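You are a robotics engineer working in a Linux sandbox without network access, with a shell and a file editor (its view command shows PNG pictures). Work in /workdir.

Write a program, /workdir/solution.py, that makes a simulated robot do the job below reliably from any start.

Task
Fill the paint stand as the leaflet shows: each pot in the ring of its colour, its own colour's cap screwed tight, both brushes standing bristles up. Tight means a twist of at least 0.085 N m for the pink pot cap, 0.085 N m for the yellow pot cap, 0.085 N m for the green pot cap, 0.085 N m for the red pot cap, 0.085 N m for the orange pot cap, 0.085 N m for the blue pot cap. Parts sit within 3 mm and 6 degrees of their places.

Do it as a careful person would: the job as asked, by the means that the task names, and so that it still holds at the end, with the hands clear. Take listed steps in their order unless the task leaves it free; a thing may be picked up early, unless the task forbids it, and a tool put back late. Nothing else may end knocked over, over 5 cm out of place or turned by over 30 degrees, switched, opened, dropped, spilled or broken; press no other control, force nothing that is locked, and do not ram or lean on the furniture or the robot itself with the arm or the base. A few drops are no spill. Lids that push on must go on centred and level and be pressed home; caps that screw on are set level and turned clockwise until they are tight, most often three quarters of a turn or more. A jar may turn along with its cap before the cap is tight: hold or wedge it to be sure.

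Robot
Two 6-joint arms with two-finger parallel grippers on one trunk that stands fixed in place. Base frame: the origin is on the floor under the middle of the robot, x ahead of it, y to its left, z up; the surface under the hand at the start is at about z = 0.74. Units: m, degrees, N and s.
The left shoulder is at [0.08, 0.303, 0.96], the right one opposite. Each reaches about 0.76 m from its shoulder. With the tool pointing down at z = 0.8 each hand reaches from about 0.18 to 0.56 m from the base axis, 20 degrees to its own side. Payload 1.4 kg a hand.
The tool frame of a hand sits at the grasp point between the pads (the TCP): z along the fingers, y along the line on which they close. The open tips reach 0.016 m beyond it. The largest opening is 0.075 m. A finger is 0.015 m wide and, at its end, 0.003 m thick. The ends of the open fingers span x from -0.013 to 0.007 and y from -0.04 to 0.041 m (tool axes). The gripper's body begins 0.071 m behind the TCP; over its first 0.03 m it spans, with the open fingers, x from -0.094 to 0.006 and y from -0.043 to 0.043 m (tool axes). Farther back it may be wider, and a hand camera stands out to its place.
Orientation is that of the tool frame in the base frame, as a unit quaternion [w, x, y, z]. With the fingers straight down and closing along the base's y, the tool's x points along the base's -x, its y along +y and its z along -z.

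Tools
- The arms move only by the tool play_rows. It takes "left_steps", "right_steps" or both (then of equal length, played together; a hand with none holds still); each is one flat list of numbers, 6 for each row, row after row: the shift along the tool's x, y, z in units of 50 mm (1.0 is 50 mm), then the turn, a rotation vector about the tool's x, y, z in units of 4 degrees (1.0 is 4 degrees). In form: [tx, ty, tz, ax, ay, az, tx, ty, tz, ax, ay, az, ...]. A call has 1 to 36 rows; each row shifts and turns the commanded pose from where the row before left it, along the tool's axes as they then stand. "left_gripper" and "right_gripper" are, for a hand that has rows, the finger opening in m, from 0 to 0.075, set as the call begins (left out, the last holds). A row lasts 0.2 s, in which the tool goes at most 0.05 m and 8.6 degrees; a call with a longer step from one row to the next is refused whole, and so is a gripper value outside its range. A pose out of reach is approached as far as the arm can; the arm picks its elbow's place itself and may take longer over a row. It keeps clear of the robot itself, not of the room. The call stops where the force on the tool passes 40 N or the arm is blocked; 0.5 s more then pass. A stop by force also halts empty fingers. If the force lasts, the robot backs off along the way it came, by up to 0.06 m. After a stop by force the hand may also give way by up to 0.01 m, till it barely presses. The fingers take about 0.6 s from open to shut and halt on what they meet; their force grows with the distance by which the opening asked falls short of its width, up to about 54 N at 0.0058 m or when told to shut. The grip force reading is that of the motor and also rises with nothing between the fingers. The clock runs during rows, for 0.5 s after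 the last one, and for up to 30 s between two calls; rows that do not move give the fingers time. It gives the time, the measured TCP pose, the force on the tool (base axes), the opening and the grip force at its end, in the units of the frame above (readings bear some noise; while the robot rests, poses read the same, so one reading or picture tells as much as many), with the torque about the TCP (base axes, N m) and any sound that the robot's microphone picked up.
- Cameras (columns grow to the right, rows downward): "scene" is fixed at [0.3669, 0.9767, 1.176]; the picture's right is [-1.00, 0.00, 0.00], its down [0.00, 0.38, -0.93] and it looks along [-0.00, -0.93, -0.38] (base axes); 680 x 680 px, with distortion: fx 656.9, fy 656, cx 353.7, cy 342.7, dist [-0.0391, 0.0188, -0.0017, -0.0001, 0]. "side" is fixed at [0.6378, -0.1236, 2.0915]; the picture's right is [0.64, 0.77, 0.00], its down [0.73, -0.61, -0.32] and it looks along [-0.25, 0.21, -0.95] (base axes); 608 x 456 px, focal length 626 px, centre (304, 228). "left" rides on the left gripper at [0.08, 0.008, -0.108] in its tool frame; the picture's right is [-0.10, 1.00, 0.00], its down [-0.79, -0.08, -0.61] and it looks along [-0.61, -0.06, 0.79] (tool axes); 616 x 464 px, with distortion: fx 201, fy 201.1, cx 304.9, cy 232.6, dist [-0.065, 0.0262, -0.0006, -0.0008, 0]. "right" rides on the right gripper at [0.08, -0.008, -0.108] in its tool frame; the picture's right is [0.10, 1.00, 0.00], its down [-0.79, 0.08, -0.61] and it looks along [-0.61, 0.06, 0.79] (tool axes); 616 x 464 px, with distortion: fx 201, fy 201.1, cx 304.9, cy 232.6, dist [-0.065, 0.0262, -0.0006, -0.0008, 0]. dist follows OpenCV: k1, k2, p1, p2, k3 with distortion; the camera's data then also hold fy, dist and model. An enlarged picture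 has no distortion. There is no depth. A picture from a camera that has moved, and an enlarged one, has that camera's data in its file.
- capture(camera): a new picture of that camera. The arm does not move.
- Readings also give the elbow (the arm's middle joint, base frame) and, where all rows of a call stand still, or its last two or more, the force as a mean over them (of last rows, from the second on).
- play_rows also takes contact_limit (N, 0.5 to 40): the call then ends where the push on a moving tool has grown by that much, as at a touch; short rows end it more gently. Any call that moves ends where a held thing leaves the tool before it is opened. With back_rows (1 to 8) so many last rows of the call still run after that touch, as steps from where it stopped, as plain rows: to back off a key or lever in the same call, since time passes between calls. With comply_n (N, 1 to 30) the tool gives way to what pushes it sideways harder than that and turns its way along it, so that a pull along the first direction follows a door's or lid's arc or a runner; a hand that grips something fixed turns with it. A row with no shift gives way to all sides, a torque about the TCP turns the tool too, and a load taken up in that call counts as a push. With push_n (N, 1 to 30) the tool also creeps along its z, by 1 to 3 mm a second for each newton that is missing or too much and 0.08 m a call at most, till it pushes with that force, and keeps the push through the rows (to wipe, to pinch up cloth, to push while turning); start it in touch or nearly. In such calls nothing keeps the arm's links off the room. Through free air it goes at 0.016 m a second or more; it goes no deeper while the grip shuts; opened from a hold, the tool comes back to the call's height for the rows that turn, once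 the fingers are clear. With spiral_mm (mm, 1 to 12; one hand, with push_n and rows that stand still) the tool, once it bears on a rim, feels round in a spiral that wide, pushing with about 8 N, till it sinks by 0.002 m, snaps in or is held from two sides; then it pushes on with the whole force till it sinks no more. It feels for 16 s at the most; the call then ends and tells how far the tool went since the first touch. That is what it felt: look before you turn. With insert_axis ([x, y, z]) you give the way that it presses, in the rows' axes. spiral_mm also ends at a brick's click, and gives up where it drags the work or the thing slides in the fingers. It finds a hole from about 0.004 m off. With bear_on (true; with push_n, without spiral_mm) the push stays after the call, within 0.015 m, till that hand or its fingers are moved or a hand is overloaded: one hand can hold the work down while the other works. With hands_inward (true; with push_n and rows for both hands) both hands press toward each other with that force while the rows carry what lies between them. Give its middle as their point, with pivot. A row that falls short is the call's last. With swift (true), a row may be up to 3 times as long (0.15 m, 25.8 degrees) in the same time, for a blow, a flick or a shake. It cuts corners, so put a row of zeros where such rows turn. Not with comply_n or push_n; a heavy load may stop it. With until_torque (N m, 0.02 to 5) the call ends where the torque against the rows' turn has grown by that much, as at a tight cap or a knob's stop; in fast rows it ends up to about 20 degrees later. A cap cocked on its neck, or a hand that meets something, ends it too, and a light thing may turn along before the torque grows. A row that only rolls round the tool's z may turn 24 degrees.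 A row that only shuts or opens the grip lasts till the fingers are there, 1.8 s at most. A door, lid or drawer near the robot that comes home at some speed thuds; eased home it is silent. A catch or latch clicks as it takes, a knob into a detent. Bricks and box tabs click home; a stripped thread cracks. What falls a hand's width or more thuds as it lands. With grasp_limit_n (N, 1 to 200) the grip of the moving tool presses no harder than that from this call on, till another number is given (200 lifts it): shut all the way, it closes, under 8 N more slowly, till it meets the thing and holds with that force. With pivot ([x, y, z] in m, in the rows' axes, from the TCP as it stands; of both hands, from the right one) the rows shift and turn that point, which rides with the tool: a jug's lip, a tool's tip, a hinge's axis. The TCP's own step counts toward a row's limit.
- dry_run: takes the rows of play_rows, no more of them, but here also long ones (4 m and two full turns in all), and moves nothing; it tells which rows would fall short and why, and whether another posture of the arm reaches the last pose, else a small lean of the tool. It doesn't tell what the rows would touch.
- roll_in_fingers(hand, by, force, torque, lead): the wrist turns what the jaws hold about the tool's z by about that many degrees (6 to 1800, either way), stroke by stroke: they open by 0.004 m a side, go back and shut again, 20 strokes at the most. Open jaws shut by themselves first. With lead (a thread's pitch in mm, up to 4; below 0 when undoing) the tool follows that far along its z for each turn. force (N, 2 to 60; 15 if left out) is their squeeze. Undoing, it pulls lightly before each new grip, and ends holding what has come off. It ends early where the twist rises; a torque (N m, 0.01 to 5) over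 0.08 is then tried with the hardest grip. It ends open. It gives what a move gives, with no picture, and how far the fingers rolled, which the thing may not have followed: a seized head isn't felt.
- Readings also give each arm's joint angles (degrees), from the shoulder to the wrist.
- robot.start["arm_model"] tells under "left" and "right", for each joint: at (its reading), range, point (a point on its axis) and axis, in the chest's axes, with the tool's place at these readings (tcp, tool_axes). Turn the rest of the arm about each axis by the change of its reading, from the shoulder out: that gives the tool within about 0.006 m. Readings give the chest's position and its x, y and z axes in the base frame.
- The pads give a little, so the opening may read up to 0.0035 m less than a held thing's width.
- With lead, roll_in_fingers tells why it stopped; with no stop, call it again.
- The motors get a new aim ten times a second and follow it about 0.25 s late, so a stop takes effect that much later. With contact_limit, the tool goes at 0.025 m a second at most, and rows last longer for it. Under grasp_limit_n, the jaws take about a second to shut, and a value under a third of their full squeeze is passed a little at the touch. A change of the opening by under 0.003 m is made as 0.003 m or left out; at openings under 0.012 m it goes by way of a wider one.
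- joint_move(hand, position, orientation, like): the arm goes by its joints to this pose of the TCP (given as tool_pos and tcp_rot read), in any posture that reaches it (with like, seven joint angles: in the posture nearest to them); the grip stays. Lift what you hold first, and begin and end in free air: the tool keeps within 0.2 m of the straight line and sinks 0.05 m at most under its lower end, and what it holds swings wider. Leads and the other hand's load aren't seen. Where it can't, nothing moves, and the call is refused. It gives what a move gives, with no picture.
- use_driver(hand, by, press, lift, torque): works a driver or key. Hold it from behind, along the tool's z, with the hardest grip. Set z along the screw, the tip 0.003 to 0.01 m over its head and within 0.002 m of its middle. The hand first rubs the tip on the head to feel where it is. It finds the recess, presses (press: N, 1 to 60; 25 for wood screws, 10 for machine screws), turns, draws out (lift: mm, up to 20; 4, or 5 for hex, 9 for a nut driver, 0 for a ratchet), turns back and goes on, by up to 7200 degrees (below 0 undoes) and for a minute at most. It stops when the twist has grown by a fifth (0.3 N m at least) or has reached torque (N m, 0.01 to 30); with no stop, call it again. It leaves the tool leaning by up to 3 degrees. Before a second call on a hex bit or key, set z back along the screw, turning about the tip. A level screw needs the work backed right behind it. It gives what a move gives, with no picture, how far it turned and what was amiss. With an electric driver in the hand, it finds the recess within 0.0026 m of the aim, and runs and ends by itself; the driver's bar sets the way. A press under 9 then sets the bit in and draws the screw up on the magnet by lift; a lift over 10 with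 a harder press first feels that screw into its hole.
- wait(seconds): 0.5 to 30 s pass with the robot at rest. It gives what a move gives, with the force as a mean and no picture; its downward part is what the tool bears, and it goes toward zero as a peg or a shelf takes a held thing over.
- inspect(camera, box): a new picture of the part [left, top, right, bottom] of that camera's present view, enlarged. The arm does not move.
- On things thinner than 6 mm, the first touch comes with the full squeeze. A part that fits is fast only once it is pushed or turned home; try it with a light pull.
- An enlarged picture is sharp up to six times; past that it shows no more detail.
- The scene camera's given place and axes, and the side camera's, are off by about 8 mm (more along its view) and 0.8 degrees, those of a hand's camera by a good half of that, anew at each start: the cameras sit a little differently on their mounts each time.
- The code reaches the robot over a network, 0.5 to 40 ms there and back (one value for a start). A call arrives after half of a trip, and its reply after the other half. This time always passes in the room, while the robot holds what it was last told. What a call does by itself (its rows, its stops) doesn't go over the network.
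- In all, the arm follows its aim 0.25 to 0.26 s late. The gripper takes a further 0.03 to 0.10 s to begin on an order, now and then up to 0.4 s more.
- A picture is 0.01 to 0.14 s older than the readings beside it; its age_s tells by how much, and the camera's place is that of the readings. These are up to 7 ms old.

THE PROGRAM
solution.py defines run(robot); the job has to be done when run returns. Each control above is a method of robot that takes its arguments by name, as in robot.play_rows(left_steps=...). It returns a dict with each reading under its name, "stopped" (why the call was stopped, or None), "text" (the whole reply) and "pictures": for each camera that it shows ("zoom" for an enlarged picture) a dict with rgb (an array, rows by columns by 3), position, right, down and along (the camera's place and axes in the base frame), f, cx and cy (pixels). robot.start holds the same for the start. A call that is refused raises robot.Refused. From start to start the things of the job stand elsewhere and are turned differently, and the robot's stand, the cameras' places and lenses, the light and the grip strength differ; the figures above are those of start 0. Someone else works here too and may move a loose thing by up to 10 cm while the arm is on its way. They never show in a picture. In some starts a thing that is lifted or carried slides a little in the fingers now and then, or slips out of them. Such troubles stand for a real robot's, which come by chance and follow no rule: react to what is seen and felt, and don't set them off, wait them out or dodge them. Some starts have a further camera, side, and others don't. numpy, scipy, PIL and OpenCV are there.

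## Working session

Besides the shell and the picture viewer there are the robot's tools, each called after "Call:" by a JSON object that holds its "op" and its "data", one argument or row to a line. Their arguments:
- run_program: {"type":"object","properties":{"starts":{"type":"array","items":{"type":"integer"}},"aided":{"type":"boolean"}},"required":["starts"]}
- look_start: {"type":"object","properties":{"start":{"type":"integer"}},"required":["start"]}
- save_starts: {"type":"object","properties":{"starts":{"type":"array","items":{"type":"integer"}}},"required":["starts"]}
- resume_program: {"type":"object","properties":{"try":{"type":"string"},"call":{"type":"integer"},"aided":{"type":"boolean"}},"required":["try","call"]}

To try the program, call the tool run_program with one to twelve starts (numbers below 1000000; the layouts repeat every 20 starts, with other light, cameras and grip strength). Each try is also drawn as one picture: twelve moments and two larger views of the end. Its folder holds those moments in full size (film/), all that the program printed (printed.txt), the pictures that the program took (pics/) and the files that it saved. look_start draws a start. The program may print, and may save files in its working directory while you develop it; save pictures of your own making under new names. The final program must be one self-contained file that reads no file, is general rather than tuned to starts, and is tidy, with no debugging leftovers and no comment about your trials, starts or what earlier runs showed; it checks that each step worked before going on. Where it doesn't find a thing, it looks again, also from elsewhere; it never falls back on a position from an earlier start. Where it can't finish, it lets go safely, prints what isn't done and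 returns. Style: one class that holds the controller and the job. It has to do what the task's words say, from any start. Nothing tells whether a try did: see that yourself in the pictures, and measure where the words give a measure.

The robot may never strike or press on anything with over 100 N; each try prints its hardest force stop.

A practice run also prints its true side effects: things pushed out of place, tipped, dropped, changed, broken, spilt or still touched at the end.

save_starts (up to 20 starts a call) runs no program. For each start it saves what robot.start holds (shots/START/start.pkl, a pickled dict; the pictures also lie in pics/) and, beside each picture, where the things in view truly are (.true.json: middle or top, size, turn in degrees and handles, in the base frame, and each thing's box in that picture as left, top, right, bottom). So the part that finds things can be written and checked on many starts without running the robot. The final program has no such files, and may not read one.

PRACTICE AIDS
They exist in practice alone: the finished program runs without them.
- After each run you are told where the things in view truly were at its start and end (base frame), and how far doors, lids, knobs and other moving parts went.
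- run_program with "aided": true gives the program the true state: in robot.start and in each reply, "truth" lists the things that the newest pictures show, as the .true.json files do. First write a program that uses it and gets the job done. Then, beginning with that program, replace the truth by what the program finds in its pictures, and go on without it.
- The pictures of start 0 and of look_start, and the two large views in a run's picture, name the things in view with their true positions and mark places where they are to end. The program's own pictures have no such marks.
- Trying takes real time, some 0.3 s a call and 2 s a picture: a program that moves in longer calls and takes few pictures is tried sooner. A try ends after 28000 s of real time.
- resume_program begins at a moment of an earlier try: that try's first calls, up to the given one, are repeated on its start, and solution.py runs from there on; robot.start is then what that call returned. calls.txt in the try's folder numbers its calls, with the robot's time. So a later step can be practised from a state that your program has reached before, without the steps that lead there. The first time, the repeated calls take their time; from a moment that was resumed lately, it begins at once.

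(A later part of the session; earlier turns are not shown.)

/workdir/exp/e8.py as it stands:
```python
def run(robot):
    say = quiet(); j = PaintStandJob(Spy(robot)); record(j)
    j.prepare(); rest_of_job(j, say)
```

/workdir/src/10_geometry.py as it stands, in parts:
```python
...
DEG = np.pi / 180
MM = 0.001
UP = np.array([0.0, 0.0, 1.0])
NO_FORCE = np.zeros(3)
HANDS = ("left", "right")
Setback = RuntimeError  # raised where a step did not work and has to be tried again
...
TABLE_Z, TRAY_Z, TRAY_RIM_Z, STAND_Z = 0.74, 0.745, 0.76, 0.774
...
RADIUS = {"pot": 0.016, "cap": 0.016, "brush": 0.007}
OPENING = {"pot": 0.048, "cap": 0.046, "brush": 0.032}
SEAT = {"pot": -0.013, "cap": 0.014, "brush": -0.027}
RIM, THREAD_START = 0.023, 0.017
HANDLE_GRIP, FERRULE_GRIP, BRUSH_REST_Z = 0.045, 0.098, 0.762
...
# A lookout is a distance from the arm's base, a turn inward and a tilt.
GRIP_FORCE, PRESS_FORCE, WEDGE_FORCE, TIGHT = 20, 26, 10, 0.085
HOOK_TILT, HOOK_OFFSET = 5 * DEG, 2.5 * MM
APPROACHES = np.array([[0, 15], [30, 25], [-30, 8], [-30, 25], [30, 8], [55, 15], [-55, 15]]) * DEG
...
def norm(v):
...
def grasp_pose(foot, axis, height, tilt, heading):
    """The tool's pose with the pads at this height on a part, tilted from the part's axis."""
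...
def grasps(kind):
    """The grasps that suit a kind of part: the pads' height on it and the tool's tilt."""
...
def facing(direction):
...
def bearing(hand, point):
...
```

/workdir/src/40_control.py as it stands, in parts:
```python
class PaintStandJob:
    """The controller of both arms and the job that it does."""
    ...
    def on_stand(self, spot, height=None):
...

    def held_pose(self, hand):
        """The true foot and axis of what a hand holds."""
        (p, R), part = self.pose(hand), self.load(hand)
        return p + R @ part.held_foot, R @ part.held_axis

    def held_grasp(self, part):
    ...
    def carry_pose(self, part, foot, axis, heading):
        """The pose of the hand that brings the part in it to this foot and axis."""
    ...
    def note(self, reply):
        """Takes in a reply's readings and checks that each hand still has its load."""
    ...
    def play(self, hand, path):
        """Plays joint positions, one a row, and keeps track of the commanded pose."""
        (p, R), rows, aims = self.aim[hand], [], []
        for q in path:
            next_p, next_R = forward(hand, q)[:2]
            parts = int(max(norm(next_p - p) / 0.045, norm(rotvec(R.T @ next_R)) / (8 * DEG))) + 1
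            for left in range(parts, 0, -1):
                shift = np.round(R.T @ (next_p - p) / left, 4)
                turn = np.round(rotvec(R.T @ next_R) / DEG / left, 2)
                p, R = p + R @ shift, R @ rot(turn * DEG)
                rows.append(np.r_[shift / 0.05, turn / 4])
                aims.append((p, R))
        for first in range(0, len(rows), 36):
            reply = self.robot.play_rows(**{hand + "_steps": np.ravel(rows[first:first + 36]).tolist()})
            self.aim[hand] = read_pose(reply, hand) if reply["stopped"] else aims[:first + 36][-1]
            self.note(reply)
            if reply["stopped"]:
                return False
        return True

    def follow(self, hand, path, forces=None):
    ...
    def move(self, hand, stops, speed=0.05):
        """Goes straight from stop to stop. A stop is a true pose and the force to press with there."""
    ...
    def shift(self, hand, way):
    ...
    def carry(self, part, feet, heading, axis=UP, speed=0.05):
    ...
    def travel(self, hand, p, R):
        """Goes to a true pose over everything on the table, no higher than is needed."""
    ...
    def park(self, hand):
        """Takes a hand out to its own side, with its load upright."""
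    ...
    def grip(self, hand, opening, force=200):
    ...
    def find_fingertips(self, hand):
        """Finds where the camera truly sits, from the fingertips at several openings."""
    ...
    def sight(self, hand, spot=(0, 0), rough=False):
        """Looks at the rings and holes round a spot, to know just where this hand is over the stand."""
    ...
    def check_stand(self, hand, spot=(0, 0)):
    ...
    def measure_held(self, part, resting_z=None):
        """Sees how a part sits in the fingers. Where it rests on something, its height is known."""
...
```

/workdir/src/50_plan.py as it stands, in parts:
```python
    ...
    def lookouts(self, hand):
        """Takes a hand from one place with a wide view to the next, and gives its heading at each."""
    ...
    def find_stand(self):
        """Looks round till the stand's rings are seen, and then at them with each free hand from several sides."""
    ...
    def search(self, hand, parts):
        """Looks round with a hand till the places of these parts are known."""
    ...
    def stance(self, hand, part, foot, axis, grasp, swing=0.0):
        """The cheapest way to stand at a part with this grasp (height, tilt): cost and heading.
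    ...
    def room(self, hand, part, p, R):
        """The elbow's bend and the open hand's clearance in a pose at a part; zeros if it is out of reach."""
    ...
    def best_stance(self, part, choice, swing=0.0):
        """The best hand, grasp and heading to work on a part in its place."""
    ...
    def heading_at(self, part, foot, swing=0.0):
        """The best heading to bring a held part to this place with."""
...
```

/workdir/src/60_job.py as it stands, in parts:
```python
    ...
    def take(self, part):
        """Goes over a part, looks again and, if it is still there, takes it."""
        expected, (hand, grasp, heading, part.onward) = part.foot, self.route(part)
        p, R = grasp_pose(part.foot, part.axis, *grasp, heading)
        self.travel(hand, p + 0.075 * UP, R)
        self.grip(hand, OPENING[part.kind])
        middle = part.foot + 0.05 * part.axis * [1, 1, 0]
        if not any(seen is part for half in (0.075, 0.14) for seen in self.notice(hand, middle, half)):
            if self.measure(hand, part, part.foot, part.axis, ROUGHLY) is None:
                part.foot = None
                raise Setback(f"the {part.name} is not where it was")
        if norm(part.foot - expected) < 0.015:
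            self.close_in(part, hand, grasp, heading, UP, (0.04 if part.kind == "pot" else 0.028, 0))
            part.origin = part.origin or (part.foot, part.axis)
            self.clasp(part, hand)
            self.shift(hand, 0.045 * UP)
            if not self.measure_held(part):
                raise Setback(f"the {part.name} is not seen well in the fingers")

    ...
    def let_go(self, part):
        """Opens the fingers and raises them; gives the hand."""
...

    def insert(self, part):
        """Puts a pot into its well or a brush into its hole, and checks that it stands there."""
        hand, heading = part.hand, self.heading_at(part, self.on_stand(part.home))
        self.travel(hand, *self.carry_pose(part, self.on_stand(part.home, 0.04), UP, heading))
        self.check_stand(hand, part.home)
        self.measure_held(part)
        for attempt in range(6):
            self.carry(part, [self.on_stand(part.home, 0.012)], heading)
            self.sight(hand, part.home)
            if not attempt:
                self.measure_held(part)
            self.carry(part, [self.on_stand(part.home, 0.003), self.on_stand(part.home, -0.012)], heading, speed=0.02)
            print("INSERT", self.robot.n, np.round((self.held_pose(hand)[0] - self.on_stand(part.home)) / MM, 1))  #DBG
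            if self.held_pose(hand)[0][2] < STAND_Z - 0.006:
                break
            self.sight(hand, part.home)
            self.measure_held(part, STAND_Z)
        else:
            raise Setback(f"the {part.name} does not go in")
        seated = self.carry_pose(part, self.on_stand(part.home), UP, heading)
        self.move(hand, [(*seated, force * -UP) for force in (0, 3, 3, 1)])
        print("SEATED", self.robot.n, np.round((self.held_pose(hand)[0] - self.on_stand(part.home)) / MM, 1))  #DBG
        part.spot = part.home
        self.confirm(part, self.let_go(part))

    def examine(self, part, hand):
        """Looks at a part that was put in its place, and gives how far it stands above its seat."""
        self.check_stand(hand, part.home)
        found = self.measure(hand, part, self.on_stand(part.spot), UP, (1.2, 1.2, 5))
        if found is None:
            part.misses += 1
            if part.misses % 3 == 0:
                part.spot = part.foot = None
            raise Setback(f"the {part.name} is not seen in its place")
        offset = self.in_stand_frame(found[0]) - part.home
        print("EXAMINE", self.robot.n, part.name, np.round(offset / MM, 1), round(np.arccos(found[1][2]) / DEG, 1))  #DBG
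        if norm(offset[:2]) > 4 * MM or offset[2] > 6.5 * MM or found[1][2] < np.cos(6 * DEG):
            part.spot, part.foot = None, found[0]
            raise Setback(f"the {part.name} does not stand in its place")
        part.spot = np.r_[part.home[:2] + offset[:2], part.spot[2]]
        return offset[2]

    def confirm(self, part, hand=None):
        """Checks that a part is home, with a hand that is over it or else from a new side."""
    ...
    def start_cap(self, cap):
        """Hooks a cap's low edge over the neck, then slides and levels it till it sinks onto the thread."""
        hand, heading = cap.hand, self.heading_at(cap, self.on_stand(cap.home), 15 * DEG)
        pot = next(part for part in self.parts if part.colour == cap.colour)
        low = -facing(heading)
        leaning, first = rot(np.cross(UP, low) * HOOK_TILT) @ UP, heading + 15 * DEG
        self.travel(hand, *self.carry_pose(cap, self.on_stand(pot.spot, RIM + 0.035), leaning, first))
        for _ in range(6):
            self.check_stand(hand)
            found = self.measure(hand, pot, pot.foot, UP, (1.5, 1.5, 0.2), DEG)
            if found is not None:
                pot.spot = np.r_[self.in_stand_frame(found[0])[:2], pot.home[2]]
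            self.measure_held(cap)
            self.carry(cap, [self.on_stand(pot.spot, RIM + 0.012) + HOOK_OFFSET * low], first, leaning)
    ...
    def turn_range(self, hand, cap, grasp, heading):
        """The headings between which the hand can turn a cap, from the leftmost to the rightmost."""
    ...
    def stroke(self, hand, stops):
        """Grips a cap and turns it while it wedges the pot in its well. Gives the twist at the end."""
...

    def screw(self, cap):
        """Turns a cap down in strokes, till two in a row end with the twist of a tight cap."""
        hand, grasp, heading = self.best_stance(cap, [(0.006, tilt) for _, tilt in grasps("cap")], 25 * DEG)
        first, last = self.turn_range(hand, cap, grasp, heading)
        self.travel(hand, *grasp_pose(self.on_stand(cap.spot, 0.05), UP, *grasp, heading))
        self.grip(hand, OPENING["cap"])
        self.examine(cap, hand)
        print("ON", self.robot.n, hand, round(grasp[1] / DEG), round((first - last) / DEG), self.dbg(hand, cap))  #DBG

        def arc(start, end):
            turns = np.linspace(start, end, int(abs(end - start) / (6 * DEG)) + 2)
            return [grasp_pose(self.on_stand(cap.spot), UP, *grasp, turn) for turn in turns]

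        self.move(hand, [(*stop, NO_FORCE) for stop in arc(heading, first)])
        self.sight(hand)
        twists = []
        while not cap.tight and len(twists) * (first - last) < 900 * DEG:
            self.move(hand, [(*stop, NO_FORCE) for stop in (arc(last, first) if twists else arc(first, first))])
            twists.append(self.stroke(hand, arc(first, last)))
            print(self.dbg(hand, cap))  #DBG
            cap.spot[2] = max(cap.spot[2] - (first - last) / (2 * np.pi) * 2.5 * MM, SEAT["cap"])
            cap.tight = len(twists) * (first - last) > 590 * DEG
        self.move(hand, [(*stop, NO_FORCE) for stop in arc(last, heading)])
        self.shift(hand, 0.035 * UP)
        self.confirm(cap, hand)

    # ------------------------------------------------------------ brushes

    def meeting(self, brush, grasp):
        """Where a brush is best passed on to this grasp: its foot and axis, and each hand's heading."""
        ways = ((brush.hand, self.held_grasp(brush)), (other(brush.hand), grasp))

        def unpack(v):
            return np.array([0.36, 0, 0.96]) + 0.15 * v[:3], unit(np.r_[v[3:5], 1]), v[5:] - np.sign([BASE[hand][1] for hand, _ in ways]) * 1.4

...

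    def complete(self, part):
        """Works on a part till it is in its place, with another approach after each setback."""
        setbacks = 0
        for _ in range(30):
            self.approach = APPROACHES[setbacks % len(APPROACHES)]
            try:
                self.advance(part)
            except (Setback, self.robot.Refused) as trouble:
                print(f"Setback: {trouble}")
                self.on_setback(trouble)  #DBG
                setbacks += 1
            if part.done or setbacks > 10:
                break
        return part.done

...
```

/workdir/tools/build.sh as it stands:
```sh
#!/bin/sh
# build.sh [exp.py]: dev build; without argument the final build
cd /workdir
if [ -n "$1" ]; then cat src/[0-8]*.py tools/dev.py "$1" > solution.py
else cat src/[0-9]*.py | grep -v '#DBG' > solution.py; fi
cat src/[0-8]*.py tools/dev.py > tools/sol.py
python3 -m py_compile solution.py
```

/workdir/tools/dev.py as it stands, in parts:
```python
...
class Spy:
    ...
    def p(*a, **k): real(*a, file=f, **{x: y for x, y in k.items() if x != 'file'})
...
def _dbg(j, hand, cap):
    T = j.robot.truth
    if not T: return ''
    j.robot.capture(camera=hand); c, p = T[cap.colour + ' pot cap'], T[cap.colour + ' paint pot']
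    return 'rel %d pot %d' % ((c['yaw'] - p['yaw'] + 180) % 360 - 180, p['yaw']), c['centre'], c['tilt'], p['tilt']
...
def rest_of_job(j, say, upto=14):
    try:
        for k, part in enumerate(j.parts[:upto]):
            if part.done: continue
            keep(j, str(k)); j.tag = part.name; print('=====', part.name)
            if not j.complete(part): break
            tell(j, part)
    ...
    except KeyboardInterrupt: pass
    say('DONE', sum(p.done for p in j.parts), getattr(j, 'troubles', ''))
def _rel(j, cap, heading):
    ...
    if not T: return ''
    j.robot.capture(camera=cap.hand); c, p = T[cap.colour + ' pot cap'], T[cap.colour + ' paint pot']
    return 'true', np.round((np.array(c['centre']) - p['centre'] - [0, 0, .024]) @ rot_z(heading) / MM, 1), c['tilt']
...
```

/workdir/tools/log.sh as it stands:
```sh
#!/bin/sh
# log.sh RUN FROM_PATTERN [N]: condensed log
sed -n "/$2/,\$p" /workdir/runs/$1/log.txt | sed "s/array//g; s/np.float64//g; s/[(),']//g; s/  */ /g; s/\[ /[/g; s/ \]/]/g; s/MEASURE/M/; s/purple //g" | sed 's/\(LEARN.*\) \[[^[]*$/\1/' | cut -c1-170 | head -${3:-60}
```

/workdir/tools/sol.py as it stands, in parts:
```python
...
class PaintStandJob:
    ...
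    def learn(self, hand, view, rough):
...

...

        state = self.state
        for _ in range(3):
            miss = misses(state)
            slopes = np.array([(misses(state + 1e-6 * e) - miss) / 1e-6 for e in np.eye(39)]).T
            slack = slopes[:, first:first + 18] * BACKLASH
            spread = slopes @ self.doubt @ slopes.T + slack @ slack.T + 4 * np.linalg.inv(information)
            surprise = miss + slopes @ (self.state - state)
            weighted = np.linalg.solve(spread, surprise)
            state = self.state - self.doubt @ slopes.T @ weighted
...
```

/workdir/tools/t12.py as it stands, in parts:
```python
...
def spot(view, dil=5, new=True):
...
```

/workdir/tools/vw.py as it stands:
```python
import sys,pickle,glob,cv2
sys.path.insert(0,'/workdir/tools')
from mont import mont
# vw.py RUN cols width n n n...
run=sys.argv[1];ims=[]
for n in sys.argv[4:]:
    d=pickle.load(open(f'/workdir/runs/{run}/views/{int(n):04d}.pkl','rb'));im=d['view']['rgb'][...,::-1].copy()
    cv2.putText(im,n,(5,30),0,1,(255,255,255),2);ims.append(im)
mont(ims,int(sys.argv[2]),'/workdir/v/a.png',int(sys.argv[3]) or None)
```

View /workdir/v/a.png

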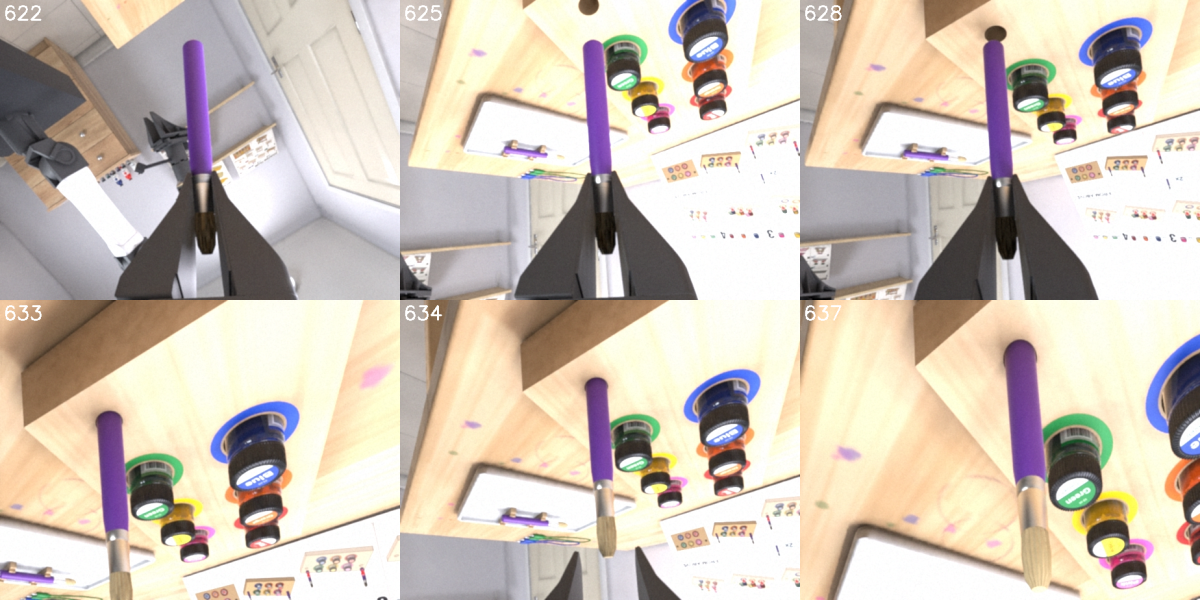

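```bash
cd /workdir && python3 - <<'E'
def sub(p, old, new, n=1):
    s=open(p).read(); assert s.count(old)==n, (p, old[:50], s.count(old)); open(p,'w').write(s.replace(old,new))
G,C,P,J='src/10_geometry.py','src/40_control.py','src/50_plan.py','src/60_job.py'
sub(G,'GRIP_FORCE, PRESS_FORCE, WEDGE_FORCE, TIGHT = 20, 26, 10, 0.085\n','GRIP_FORCE, PRESS_FORCE, WEDGE_FORCE = 20, 26, 10\nTIGHT, ROLL_FRICTION, LEAST_TURN, MOST_TURN = 0.085, 0.03, 450 * DEG, 900 * DEG\n')
sub(C,'''            self.note(reply)
            if reply["stopped"]:
                return False
''','''            self.note(reply)
            if reply["stopped"]:
                self.note(self.robot.wait(seconds=1.5))
                return False
''')
sub(J,'''        if norm(part.foot - expected) < 0.015:
''','''        room = self.room(hand, part, *grasp_pose(part.foot, part.axis, *grasp, heading))[1]
        if norm(part.foot - expected) < 0.015 and room > 0:
''')
sub(J,'''            part.origin = part.origin or (part.foot, part.axis)
''','''            part.origin = part.foot
''')
s=open(J).read()
a=s.index('    def insert(self, part):'); b=s.index('    def examine(self')
s=s[:a]+'''    def put_aside(self, part):
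        """Sets a part that cannot be brought home down on a place from which something was taken."""
        hand, lying = part.hand, part.kind == "brush"
        for foot in [each.origin for each in [part] + self.parts if each.origin is not None]:
            foot = np.r_[foot[:2], max(foot[2], TRAY_Z + lying * RADIUS[part.kind])]
            axis = facing(bearing(hand, foot)) if lying else UP
            heading = self.stance(hand, part, foot, axis, self.held_grasp(part))[1]
            if heading is not None:
                self.travel(hand, *self.carry_pose(part, foot + 0.04 * UP, axis, heading))
                self.carry(part, [foot], heading, axis)
                self.let_go(part)
                return
        raise Setback(f"there is no free place for the {part.name}")

    def insert(self, part):
        """Puts a pot into its well or a brush into its hole, and checks that it stands there."""
        hand, heading = part.hand, self.heading_at(part, self.on_stand(part.home))

        def depth():
            return STAND_Z - self.held_pose(hand)[0][2]

        self.travel(hand, *self.carry_pose(part, self.on_stand(part.home, 0.04), UP, heading))
        self.check_stand(hand, part.home)
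        self.measure_held(part)
        for attempt, beyond in enumerate(np.outer([0, 0, 1.5, -1.5, 3, -3], MM * facing(heading))):
            self.carry(part, [self.on_stand(part.home, 0.012)], heading)
            self.sight(hand, part.home)
            if not attempt:
                self.measure_held(part)
            self.carry(part, [self.on_stand(part.home, height) + beyond for height in (0.003, -0.012)], heading, speed=0.02)
            print("INSERT", self.robot.n, np.round((self.held_pose(hand)[0] - self.on_stand(part.home)) / MM, 1))  #DBG
            if depth() < 0.006:
                self.sight(hand, part.home)
                self.measure_held(part, STAND_Z)
                continue
            seated = self.carry_pose(part, self.on_stand(part.home) + beyond, UP, heading)
            self.move(hand, [(*seated, force * -UP) for force in (0, 3, 3, 1)])
            print("SEATED", self.robot.n, np.round((self.held_pose(hand)[0] - self.on_stand(part.home)) / MM, 1))  #DBG
            if depth() > -0.66 * part.home[2]:
                part.spot = part.home
                return self.confirm(part, self.let_go(part))
        self.carry(part, [self.on_stand(part.home, 0.02)], heading)
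        raise Setback(f"the {part.name} does not go in")

'''+s[b:]
a=s.index('    def screw(self, cap):'); b=s.index('    # ------------------------------------------------------------ brushes')
s=s[:a]+'''    def screw(self, cap):
        """Turns a cap down in strokes, till two in a row end with the twist of a tight cap."""
        hand, grasp, heading = self.best_stance(cap, [(0.006, tilt) for _, tilt in grasps("cap")], 25 * DEG)
        first, last = self.turn_range(hand, cap, grasp, heading)

        def arc(start, end, lift=0.0):
            turns = np.linspace(start, end, int(abs(end - start) / (6 * DEG)) + 2)
            return [grasp_pose(self.on_stand(cap.spot) + lift * UP, UP, *grasp, turn) for turn in turns]

        def swing(start, end, lift=0.0):
            self.move(hand, [(*stop, NO_FORCE) for stop in arc(start, end, lift)])

        self.travel(hand, *arc(heading, heading, 0.033)[0])
        self.grip(hand, OPENING["cap"])
        self.examine(cap, hand)
        print("ON", self.robot.n, hand, round(grasp[1] / DEG), round((first - last) / DEG), self.dbg(hand, cap))  #DBG
        # The hand learns both ends of its swing above the cap before it comes down round it.
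        for start, end, lift in ((heading, last, 0.025), (last, first, 0.025), (first, first, 0)):
            swing(start, end, lift)
            self.sight(hand)
        twists = []
        while not cap.tight and len(twists) * (first - last) < MOST_TURN:
            swing(last if twists else first, first)
            twists.append(self.stroke(hand, arc(first, last)))
            print(self.dbg(hand, cap))  #DBG
            cap.spot[2] = max(cap.spot[2] - (first - last) / (2 * np.pi) * PITCH, SEAT["cap"])
            cap.tight = len(twists) * (first - last) > LEAST_TURN and min(twists[-2:]) > TIGHT + ROLL_FRICTION
        swing(last, heading)
        self.shift(hand, 0.035 * UP)
        if not cap.tight:
            raise Setback(f"the {cap.name} does not get tight")
        self.confirm(cap, hand)

'''+s[b:]
a=s.index('    def complete(self, part):')
s=s[:a]+'''    def attempt(self, step, *arguments):
        """Takes a step and tells whether it went without a setback."""
        try:
            step(*arguments)
        except (Setback, ValueError, self.robot.Refused) as trouble:
            print(f"Setback: {trouble}")
            self.on_setback(trouble)  #DBG
            return False
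        return True

    def complete(self, part):
        """Works on a part till it is in its place, with another approach after each setback."""
        setbacks = 0
        for _ in range(40):
            self.approach = APPROACHES[setbacks % len(APPROACHES)]
            setbacks += not self.attempt(self.advance, part)
            if part.done or setbacks > 13:
                break
        if part.hand:
            self.attempt(self.put_aside, part)
        return part.done

    def finders(self, part):
        return HANDS if part.kind == "pot" else HANDS[::-1]

    def prepare(self):
        """Learns where the cameras, the stand and the parts are."""
        for hand in HANDS:
            self.park(hand)
        for hand in HANDS:
            if not self.find_fingertips(hand):
                any(self.find_fingertips(hand) for _ in self.lookouts(hand))
        self.find_stand()
        for hand in HANDS:
            self.search(hand, [part for part in self.parts if self.finders(part)[0] == hand])
'''
open(J,'w').write(s)
sub(G,'RIM, THREAD_START = 0.023, 0.017','RIM, THREAD_START, PITCH = 0.023, 0.017, 0.0025')
open('src/90_run.py','w').write('''
    def work(self):
        """Does the job, takes the hands away and says what is not done."""
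        if any(self.attempt(self.prepare) for _ in range(3)):
            for part in self.parts:
                if part.kind != "cap" or self.pot_of(part).done:
                    self.complete(part)
        for hand in HANDS:
            self.attempt(self.park, hand)
        undone = [part.name for part in self.parts if not part.done]
        print(f"Not done: {', '.join(undone)}." if undone else "The paint stand is filled.")


def run(robot):
    PaintStandJob(robot).work()
''')
sub(J,'''        pot = next(part for part in self.parts if part.colour == cap.colour)
        low = -facing(heading)
''','''        pot, low = self.pot_of(cap), -facing(heading)
''')
sub(C,'''    def held_pose(self, hand):''','''    def pot_of(self, cap):
        return next(part for part in self.parts if part.colour == cap.colour)

    def held_pose(self, hand):''')
E
tools/build.sh && python3 -m pyflakes solution.py; awk 'length>125' solution.py | wc -l; tools/build.sh exp/e8.py
```

```text
4
python3.13: No module named pyflakes
```

```bash
cd /workdir && python3 - <<'E'
def sub(p, old, new, n=1):
    s=open(p).read(); assert s.count(old)==n, (p, old[:50], s.count(old)); open(p,'w').write(s.replace(old,new))
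sub('src/90_run.py','''        if any(self.attempt(self.prepare) for _ in range(3)):
            for part in self.parts:
                if part.kind != "cap" or self.pot_of(part).done:
                    self.complete(part)
''','''        for _ in range(3):
            if self.attempt(self.prepare):
                break
        for part in self.parts:
            if self.stand_found and (part.kind != "cap" or self.pot_of(part).done):
                self.complete(part)
''')
sub('src/60_job.py','''            print(self.dbg(hand, cap))  #DBG
''','''            print()  #DBG
''')
sub('src/60_job.py','''        if not cap.tight:
            raise Setback(f"the {cap.name} does not get tight")
        self.confirm(cap, hand)
''','''        if not cap.tight:
            raise Setback(f"the {cap.name} does not get tight")
        self.confirm(cap, hand)
        print("OFF", self.dbg(hand, cap))  #DBG
''')
D='tools/dev.py'
sub(D,"j.robot.capture(camera=hand); c, p","c, p")
sub(D,"j.robot.capture(camera=cap.hand); c, p","c, p")
sub(D,"""    say('DONE', sum(p.done for p in j.parts), getattr(j, 'troubles', ''))""","""    say('DONE', sum(p.done for p in j.parts), [(n, t.replace('the ', '')) for n, t in getattr(j, 'troubles', [])])""")
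E
tools/build.sh exp/e8.py
```

```text
(no output)
```

Call:
{"op": "run_program", "data": {
  "starts": [102,103,104,105],
  "aided": true
}}

```text
start 102: the program ran to its end; ended at 1219 s after 675 calls; force stops 0; side effects: none; picture: runs/043_start102/film.png
truly, at the start (base frame, m): paint stand middle [0.534, -0.04, 0.757], turned 13.0 degrees; pink paint pot middle [0.597, 0.34, 0.763], turned -36.0 degrees; yellow paint pot middle [0.438, 0.328, 0.763], turned -136.0 degrees; green paint pot middle [0.509, 0.258, 0.763], turned 117.0 degrees; red paint pot middle [0.604, 0.25, 0.763], turned -11.0 degrees; orange paint pot middle [0.444, 0.238, 0.763], turned -111.0 degrees; blue paint pot middle [0.495, 0.331, 0.763], turned 20.0 degrees; chubby brush middle [0.531, -0.35, 0.762], turned -90.0 degrees; chubby brush middle [0.531, -0.396, 0.762], turned -90.0 degrees; pink pot cap middle [0.467, -0.301, 0.751], turned -130.0 degrees; yellow pot cap middle [0.619, -0.301, 0.751], turned -50.0 degrees; green pot cap middle [0.527, -0.247, 0.751], turned -110.0 degrees; red pot cap middle [0.451, -0.247, 0.751], turned -150.0 degrees; orange pot cap middle [0.543, -0.301, 0.751], turned -90.0 degrees; blue pot cap middle [0.603, -0.247, 0.751], turned -70.0 degrees; pot tray middle [0.521, 0.289, 0.747], turned -86.0 degrees
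truly, at the end (base frame, m): paint stand middle [0.535, -0.04, 0.757], turned 13.0 degrees; pink paint pot middle [0.465, -0.02, 0.779], turned 85.0 degrees; yellow paint pot middle [0.528, -0.006, 0.779], turned -18.0 degrees; green paint pot middle [0.591, 0.008, 0.779], turned -75.0 degrees; red paint pot middle [0.481, -0.086, 0.779], turned 129.0 degrees; orange paint pot middle [0.543, -0.072, 0.779], turned 18.0 degrees; blue paint pot middle [0.605, -0.058, 0.779], turned 170.0 degrees; chubby brush middle [0.409, -0.034, 0.815], turned -44.0 degrees; chubby brush middle [0.647, 0.02, 0.815], turned -24.0 degrees; pink pot cap middle [0.465, -0.02, 0.794], turned 141.0 degrees; yellow pot cap middle [0.528, -0.006, 0.794], turned -144.0 degrees; green pot cap middle [0.591, 0.008, 0.794], turned 163.0 degrees; red pot cap middle [0.481, -0.086, 0.794], turned 82.0 degrees; orange pot cap middle [0.543, -0.072, 0.794], turned 140.0 degrees; blue pot cap middle [0.605, -0.058, 0.794], turned -171.0 degrees; cap tray middle [0.535, -0.313, 0.75], turned -90.0 degrees
DONE 14 []

start 103: the program ran to its end; ended at 1391 s after 733 calls; force stops 0; side effects: chubby brush is still touched; picture: runs/043_start103/film.png
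truly, at the start (base frame, m): paint stand middle [0.381, 0.043, 0.757], turned 27.0 degrees; pink paint pot middle [0.471, 0.377, 0.763], turned -34.0 degrees; yellow paint pot middle [0.312, 0.359, 0.763], turned -134.0 degrees; green paint pot middle [0.402, 0.279, 0.763], turned -59.0 degrees; red paint pot middle [0.481, 0.287, 0.763], turned -9.0 degrees; orange paint pot middle [0.322, 0.27, 0.763], turned -109.0 degrees; blue paint pot middle [0.395, 0.343, 0.763], turned 39.0 degrees; chubby brush middle [0.371, -0.305, 0.762], turned -101.0 degrees; chubby brush middle [0.362, -0.35, 0.762], turned -101.0 degrees; pink pot cap middle [0.318, -0.245, 0.751], turned -141.0 degrees; yellow pot cap middle [0.467, -0.274, 0.751], turned -61.0 degrees; green pot cap middle [0.387, -0.203, 0.751], turned -121.0 degrees; red pot cap middle [0.312, -0.189, 0.751], turned -161.0 degrees; orange pot cap middle [0.392, -0.259, 0.751], turned -101.0 degrees; blue pot cap middle [0.461, -0.218, 0.751], turned -81.0 degrees; pot tray middle [0.397, 0.323, 0.747], turned -84.0 degrees
truly, at the end (base frame, m): paint stand middle [0.382, 0.043, 0.757], turned 27.0 degrees; pink paint pot middle [0.311, 0.044, 0.779], turned 75.0 degrees; yellow paint pot middle [0.368, 0.073, 0.779], turned -2.0 degrees; green paint pot middle [0.424, 0.102, 0.779], turned 39.0 degrees; red paint pot middle [0.341, -0.016, 0.779], turned 16.0 degrees; orange paint pot middle [0.398, 0.013, 0.779], turned 10.0 degrees; blue paint pot middle [0.456, 0.042, 0.779], turned -10.0 degrees; chubby brush middle [0.371, -0.305, 0.762], turned -101.0 degrees; chubby brush middle [0.473, 0.133, 0.879], turned -92.0 degrees; pink pot cap middle [0.311, 0.044, 0.794], turned 67.0 degrees; yellow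 pot cap middle [0.368, 0.073, 0.794], turned 143.0 degrees; green pot cap middle [0.424, 0.102, 0.794], turned 86.0 degrees; red pot cap middle [0.341, -0.016, 0.794], turned -43.0 degrees; orange pot cap middle [0.398, 0.013, 0.794], turned 95.0 degrees; blue pot cap middle [0.456, 0.042, 0.794], turned -24.0 degrees; pot tray middle [0.397, 0.323, 0.747], turned -84.0 degrees
DONE 12 [(61, 'green pot is not where it was'), (70, 'green pot is not seen well'), (483, 'blue cap does not get tight'), (682, 'stand is not seen where it was'), (699, 'stand is not seen where it was'), (716, 'stand is not seen where it was'), (733, 'stand is not seen where it was')]

start 104: the program ran to its end; ended at 1313 s after 721 calls; force stops 0; side effects: none; picture: runs/043_start104/film.png
truly, at the start (base frame, m): paint stand middle [0.489, 0.073, 0.757], turned 127.0 degrees; pink paint pot middle [0.565, 0.42, 0.763], turned -40.0 degrees; yellow paint pot middle [0.405, 0.42, 0.763], turned -140.0 degrees; green paint pot middle [0.508, 0.323, 0.763], turned 156.0 degrees; red paint pot middle [0.565, 0.33, 0.763], turned -15.0 degrees; orange paint pot middle [0.405, 0.33, 0.763], turned -115.0 degrees; blue paint pot middle [0.485, 0.42, 0.763], turned -90.0 degrees; chubby brush middle [0.481, -0.25, 0.762], turned -90.0 degrees; chubby brush middle [0.481, -0.296, 0.762], turned -90.0 degrees; pink pot cap middle [0.417, -0.201, 0.751], turned -130.0 degrees; yellow pot cap middle [0.569, -0.201, 0.751], turned -50.0 degrees; green pot cap middle [0.477, -0.147, 0.751], turned -110.0 degrees; red pot cap middle [0.401, -0.147, 0.751], turned -150.0 degrees; orange pot cap middle [0.493, -0.201, 0.751], turned -90.0 degrees; blue pot cap middle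 [0.553, -0.147, 0.751], turned -70.0 degrees; pot tray middle [0.485, 0.375, 0.747], turned -90.0 degrees
truly, at the end (base frame, m): paint stand middle [0.49, 0.073, 0.757], turned 127.0 degrees; pink paint pot middle [0.501, 0.002, 0.779], turned 80.0 degrees; yellow paint pot middle [0.463, 0.052, 0.779], turned -15.0 degrees; green paint pot middle [0.425, 0.104, 0.779], turned -97.0 degrees; red paint pot middle [0.555, 0.043, 0.779], turned 122.0 degrees; orange paint pot middle [0.517, 0.094, 0.779], turned 19.0 degrees; blue paint pot middle [0.479, 0.145, 0.779], turned 43.0 degrees; chubby brush middle [0.536, -0.045, 0.815], turned -90.0 degrees; chubby brush middle [0.39, 0.15, 0.815], turned 58.0 degrees; pink pot cap middle [0.501, 0.002, 0.794], turned 45.0 degrees; yellow pot cap middle [0.463, 0.052, 0.794], turned 150.0 degrees; green pot cap middle [0.425, 0.104, 0.794], turned 130.0 degrees; red pot cap middle [0.555, 0.043, 0.794], turned 82.0 degrees; orange pot cap middle [0.517, 0.094, 0.794], turned 172.0 degrees; blue pot cap middle [0.479, 0.145, 0.794], turned 173.0 degrees; pot tray middle [0.485, 0.375, 0.747], turned -90.0 degrees
DONE 14 [(661, 'purple brush slipped out of fingers'), (688, 'fingers did not shut on purple brush')]

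start 105: the program ran to its end; ended at 1545 s after 943 calls; force stops 0; side effects: none; picture: runs/043_start105/film.png
truly, at the start (base frame, m): paint stand middle [0.571, -0.091, 0.757], turned 160.0 degrees; pink paint pot middle [0.583, 0.3, 0.763], turned -22.0 degrees; yellow paint pot middle [0.431, 0.251, 0.763], turned -122.0 degrees; green paint pot middle [0.553, 0.209, 0.763], turned 57.0 degrees; red paint pot middle [0.611, 0.215, 0.763], turned 3.0 degrees; orange paint pot middle [0.459, 0.165, 0.763], turned -97.0 degrees; blue paint pot middle [0.507, 0.275, 0.763], turned -72.0 degrees; chubby brush middle [0.51, -0.396, 0.762], turned -88.0 degrees; chubby brush middle [0.511, -0.442, 0.762], turned -88.0 degrees; pink pot cap middle [0.444, -0.349, 0.751], turned -128.0 degrees; yellow pot cap middle [0.596, -0.344, 0.751], turned -48.0 degrees; green pot cap middle [0.503, -0.293, 0.751], turned -108.0 degrees; red pot cap middle [0.427, -0.295, 0.751], turned -148.0 degrees; orange pot cap middle [0.52, -0.347, 0.751], turned -88.0 degrees; blue pot cap middle [0.579, -0.291, 0.751], turned -68.0 degrees; cap tray middle [0.513, -0.361, 0.75], turned -88.0 degrees
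truly, at the end (base frame, m): paint stand middle [0.573, -0.09, 0.757], turned 160.0 degrees; pink paint pot middle [0.622, -0.144, 0.779], turned -120.0 degrees; yellow paint pot middle [0.561, -0.123, 0.779], turned 132.0 degrees; green paint pot middle [0.502, -0.1, 0.779], turned -177.0 degrees; red paint pot middle [0.645, -0.08, 0.779], turned 173.0 degrees; orange paint pot middle [0.584, -0.059, 0.779], turned 3.0 degrees; blue paint pot middle [0.525, -0.036, 0.779], turned 44.0 degrees; chubby brush middle [0.676, -0.164, 0.815], turned -117.0 degrees; chubby brush middle [0.447, -0.081, 0.815], turned -34.0 degrees; pink pot cap middle [0.622, -0.144, 0.794], turned -79.0 degrees; yellow pot cap middle [0.561, -0.123, 0.794], turned 5.0 degrees; green pot cap middle [0.502, -0.1, 0.794], turned 143.0 degrees; red pot cap middle [0.645, -0.08, 0.794], turned 86.0 degrees; orange pot cap middle [0.584, -0.059, 0.794], turned 158.0 degrees; blue pot cap middle [0.525, -0.036, 0.794], turned 166.0 degrees; cap tray middle [0.513, -0.361, 0.75], turned -88.0 degrees
DONE 14 [(68, 'fingers did not shut on green pot'), (179, 'blue pot slipped out of fingers'), (235, 'red pot is not where it was')]
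```

```bash
cd /workdir; tools/log.sh 043_start103 "CHECKPOINT 12" 36; tools/log.sh 043_start103 "===== green pot" 26
```

```text
CHECKPOINT 12 669
===== brush
ROUTE brush 9.9 right 0.098 70 -12 []
NOTICE 673 right [brush brush]
M 674 brush [10 10 6] [0.7 -0.4 3.5] 0.1
M 676 brush [10 10 6] [0.4 -0.7 -0.7] 0.3
AT 677 [1.5 0.5 -0.7]
CLASP 678 brush 0.0117
M 680 brush 5 5 5 [0.4 0.3 -0.3] 0.4
SIGHT 682 unseen unseen
Setback: the stand is not seen where it was
STAND left 3.2954814 [0.38 0.0425 0.4189]
SIGHT 686 LEARN left 1 [-0.67 -1.26 1.18] [3.6 0.3 -5.7] 48.7
SIGHT 688 LEARN left 1 [0.1 -0.12 0.18] [-2. -2.6 -2.7] 16.5
SIGHT 690 LEARN left 1 [-0.06 -0.09 0.02] [1.2 -1. -0.3] 3.8
SIGHT 692 LEARN left 1 [0.27 -0.2 0.06] [-1.5 -0.2 -0.4] 7.1
SIGHT 694 LEARN left 1 [-0.05 -0.18 0.16] [0.7 0.1 0.] 7.3
SIGHT 696 LEARN left 1 [-0.06 0.11 -0.04] [-1.3 -0.7 -0.9] 9.0
SIGHT 699 unseen unseen
Setback: the stand is not seen where it was
STAND left 3.3905911 [0.38 0.0425 0.4189]
SIGHT 703 LEARN left 1 [-0.57 -1.27 1.07] [3.7 -0. -5.8] 48.7
SIGHT 705 LEARN left 1 [0.06 -0.16 0.18] [-2. -2.2 -2.5] 14.3
SIGHT 707 LEARN left 1 [-0.06 -0.15 0.05] [1.1 -1. -0.6] 4.7
SIGHT 709 LEARN left 1 [0.25 -0.22 0.17] [-1.2 0.2 -0.] 8.3
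SIGHT 711 LEARN left 1 [-0. -0.24 0.14] [0.5 -0.2 -0.] 7.6
SIGHT 713 LEARN left 1 [-0.07 0.07 0.06] [-1.3 -1.1 -0.9] 8.0
SIGHT 716 unseen unseen
Setback: the stand is not seen where it was
STAND left 3.330415 [0.38 0.04 0.4189]
SIGHT 720 LEARN left 1 [-0.5 -1.19 1.01] [1.9 0. -5.1] 41.1
SIGHT 722 LEARN left 1 [0.02 -0.2 0.26] [-2.7 -1.9 -2.1] 16.1
SIGHT 724 LEARN left 1 [-0.07 -0.19 0.07] [0.8 -1.4 -0.7] 5.7
SIGHT 726 LEARN left 1 [0.24 -0.22 0.19] [-1.5 0.3 0.2] 9.4
SIGHT 728 LEARN left 1 [-0.03 -0.22 0.2] [0.2 0.1 0.1] 7.8
SIGHT 730 LEARN left 1 [-0.04 0.05 0.11] [-1.3 -1.2 -1.3] 10.6
===== green pot
ROUTE green pot 3.8 right 0.023 25 14 []
NOTICE 59 right [green cap yellow cap blue cap orange cap red cap]
NOTICE 60 right [green cap yellow cap blue cap orange cap red cap brush]
M 61 green pot [10 10 6] None
Setback: the green pot is not where it was
NOTICE 64 left [green pot yellow pot blue pot orange pot]
ROUTE green pot 0.0 left 0.023 25 26 []
NOTICE 67 left [green pot blue pot]
M 68 green pot [10 10 6] [0.5 1.1 0.2] 1.3
M 70 green pot [10 10 6] None
Setback: the green pot is not seen well
ROUTE green pot 0.3 left 0.022 10 -34 []
NOTICE 73 left [green pot blue pot orange pot]
ROUTE green pot 2.2 left 0.022 10 13 []
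NOTICE 76 left [green pot pink pot blue pot red pot]
M 77 green pot [10 10 6] [1.1 1.2 -1.8] 2.1
M 79 green pot [10 10 6] [2.3 -0.7 0.2] 0.3
AT 80 [2.3 -0.4 0.8]
CLASP 81 green pot 0.0304
M 83 green pot 5 5 5 [1.4 0.4 0.7] 0.8
SIGHT 85 LEARN left 0 [-0. 0.46 -0.06] [1.1 0.5 -0.7] 7.9
M 86 green pot 5 5 5 [0.2 0.2 0.1] 0.7
SIGHT 88 LEARN left 0 [0.13 0.24 0.08] [0.2 -0.5 -0.5] 4.6
M 89 green pot 5 5 5 [-0.1 -0.3 -0.4] 0.5
INSERT 90 [0.3 -0.2 0.6]
```

```bash
cd /workdir && cat > tools/sum.py <<'E'
import sys,re,glob
# sum.py RUN..: per-part condensed statistics
for run in sys.argv[1:]:
    print('==',run); out=''
    for l in open(f'/workdir/runs/{run}/log.txt'):
        t=l.split()
        if not t: continue
        v=lambda k=0:[float(x) for x in re.findall(r'\[([^\]]*)\]',l)[k].replace(',',' ').split()]
        if t[0]=='=====': out+='\n'+t[1][:3]+t[2][0]+':'
        elif t[0]=='ROUTE': out+=f' {t[4][0]}{t[6]}'+'*'*(l.count('(')>0)
        elif t[0]=='INSERT': out+=' I%.0f'%v()[2]
        elif t[0]=='SEATED': out+=' S%.0f'%v()[2]
        elif t[0]=='HOOK': out+=' H%.0f'%v()[2]
        elif t[0]=='ON': out+=f' {t[2][0]}{t[3]}:{t[4]}'; r0=re.search(r'rel (-?\d+)',l)
        elif t[0]=='STROKE': out+=' %.0f'%(v(1)[2]*100)
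        elif t[0]=='OFF' and r0: out+=' turn%d'%((int(r0.group(1))-int(re.search(r'rel (-?\d+)',l).group(1)))%360)
        elif t[0]=='Setback:': out+=' <'+' '.join(t[1:]).replace('the ','')+'>'
        elif t[0]=='STOP': out+=' STOP'+t[1]
    print(out.strip().replace('\n',' | '))
E
python3 tools/sum.py 043_start102 043_start103 043_start104 043_start105
```

```text
== 043_start102
grep: l35 I1 S-0 | yelp: l25 I3 S-0 | pinp: l20 I-0 S-0 | blup: l20* r35 I4 S-0 | orap: l40 I0 S0 | redp: l30 I2 S0 | grec: r40 H-6 l40:95 4 5 10 16 15 turn315 | yelc: r30 H-5 l30:100 4 7 11 21 17 turn315 | pinc: r15 H-6 r15:100 2 4 8 15 13 turn320 | bluc: r35 H-6 r35:80 5 -1 2 5 20 20 turn321 | orac: r25 H-6 r25:100 4 3 5 18 12 turn320 | redc: r15 H-6 r15:100 6 4 9 16 17 turn319 | purb: r95* I25 I16 S4 | purb: r95* I15 S2
== 043_start103
grep: r25 <green pot is not where it was> l25 <green pot is not seen well> l10 l10 I1 S-0 | yelp: l15 I1 S-0 | pinp: l15 I1 S1 | blup: l15 I1 S-1 | orap: l15 I-0 S0 | redp: l15 I1 S0 | grec: r25 H-6 l15:100 1 2 4 13 15 turn315 | yelc: r15 H-6 l15:100 0 4 2 16 18 turn321 | pinc: r15 H-6 l15:100 4 2 -1 16 16 turn318 | bluc: r20 H-5 l15:100 0 -2 3 13 10 16 11 9 21 <blue cap does not get tight> l25:100 16 16 16 17 14 turn359 | orac: r15 H-0 H-6 l15:100 -1 3 3 14 14 turn317 | redc: r15 H-6 l15:100 1 -1 7 11 15 17 turn314 | purb: r70 <stand is not seen where it was> <stand is not seen where it was> <stand is not seen where it was> <stand is not seen where it was>
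== 043_start104
grep: l15 l15 I1 S1 | yelp: l15 I1 S-0 | pinp: l20 I3 S0 | blup: l15 I1 S-0 | orap: l15 I2 S0 | redp: l25 I2 S-0 | grec: r25 H-7 l15:100 3 10 2 16 10 13 11 19 23 turn323 | yelc: r25 H-6 l15:100 5 6 7 18 20 turn321 | pinc: r25 H-6 l25:100 5 8 6 17 16 turn320 | bluc: r40 H-6 l15:100 6 8 9 18 20 turn320 | orac: r40 H0 H-6 l15:100 3 6 9 14 17 turn322 | redc: l30 H-6 l30:100 9 5 3 15 17 turn318 | purb: r80* I15 S2 | purb: r85* STOP661 <purple brush slipped out of fingers> r90* <fingers did not shut on purple brush> I28 I14 S-1
== 043_start105
grep: l35 <fingers did not shut on green pot> l35 I2 S0 | yelp: l20* r20 I3 S-1 | pinp: l15* r30 I2 S-0 | blup: l30 STOP179 <blue pot slipped out of fingers> l30 I2 S-0 | orap: r40 I2 S2 | redp: r40 <red pot is not where it was> l20* r40 I12 I0 S0 | grec: r15 H-1 H0 H-6 r15:100 0 2 4 22 15 turn324 | yelc: r25 H-0 H-0 H-0 H-0 H-1 H-5 r25:100 -1 1 2 21 10 20 18 turn315 | pinc: r30 H-1 H-1 H-0 H-7 r35:100 5 3 3 24 11 12 22 turn322 | bluc: r20 H-0 H-0 H-6 r25:100 1 -1 -1 19 18 turn317 | orac: r30 H-6 r35:100 -5 1 4 14 24 turn313 | redc: r40 H-1 H-7 r40:70 3 2 4 11 19 23 17 turn300 | purb: r95* I15 S2 | purb: r100* I24 I14 S3
```

```bash
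cd /workdir && for r in runs/043* runs/041*; do echo $r $(ls -l --time-style=+%T $r/ck_0.pkl $r/ck_6.pkl $r/log.txt 2>/dev/null | awk '{print $6}') $(ls $r/views | wc -l); done; nproc; uptime; python3 tools/vw.py 043_start103 3 400 682 59 61 70 68 57
```

```text
runs/043_start102 08:02:41 08:08:04 08:38:28 235
runs/043_start103 08:02:44 08:07:31 08:43:55 245
runs/043_start104 08:02:39 08:06:53 08:39:54 248
runs/043_start105 08:02:36 08:10:05 08:51:21 364
runs/041_start10 05:53:49 06:02:00 06:47:37 301
runs/041_start17 05:53:34 05:59:22 06:34:41 207
runs/041_start5 05:53:35 06:05:50 260
runs/041_start8 05:53:18 05:58:40 06:33:44 199
2
 10:08:47 up  9:56,  0 users,  load average: 0.00, 0.00, 0.00Traceback (most recent call last):
  File "/workdir/tools/vw.py", line 7, in <module>
    d=pickle.load(open(f'/workdir/runs/{run}/views/{int(n):04d}.pkl','rb'));im=d['view']['rgb'][...,::-1].copy()
                  ~~~~^^^^^^^^^^^^^^^^^^^^^^^^^^^^^^^^^^^^^^^^^^^^^^^^^^^^
FileNotFoundError: [Errno 2] No such file or directory: '/workdir/runs/043_start103/views/0057.pkl'
```

View /workdir/v/a.png

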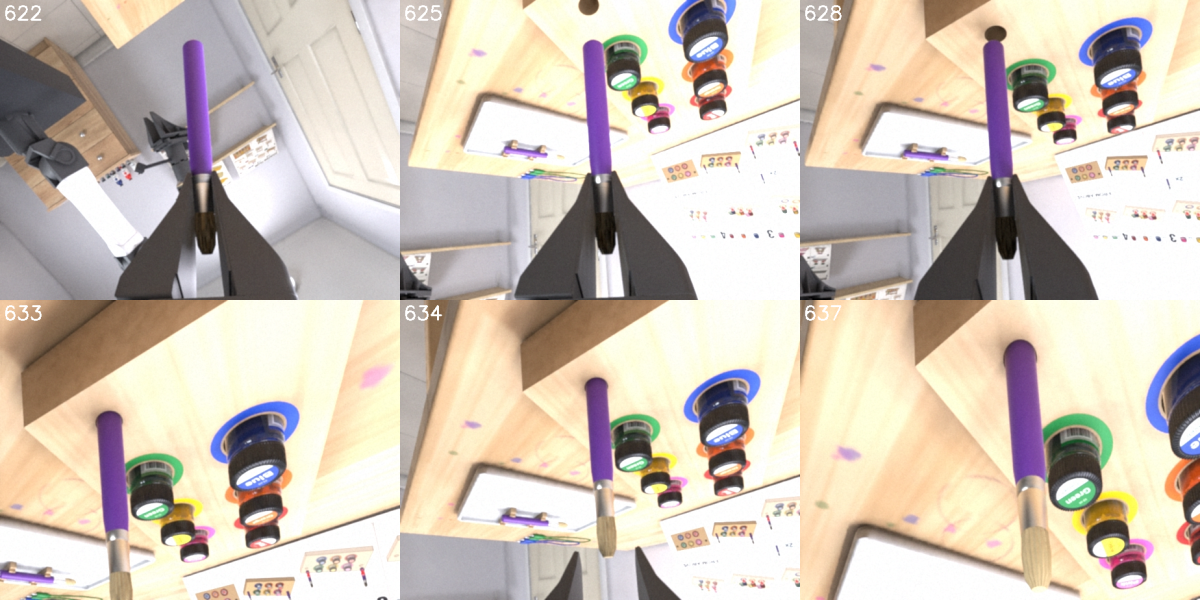

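```bash
cd /workdir; python3 tools/vw.py 043_start103 3 400 682 59 61 70 68 67; grep "NOTICE.*green pot" runs/043_start103/log.txt | head -3
```

```text
NOTICE 45 left ['green pot', 'yellow pot', 'orange pot']
NOTICE 47 left ['green pot', 'orange pot']
NOTICE 49 left ['green pot', 'pink pot', 'blue pot', 'red pot']
```

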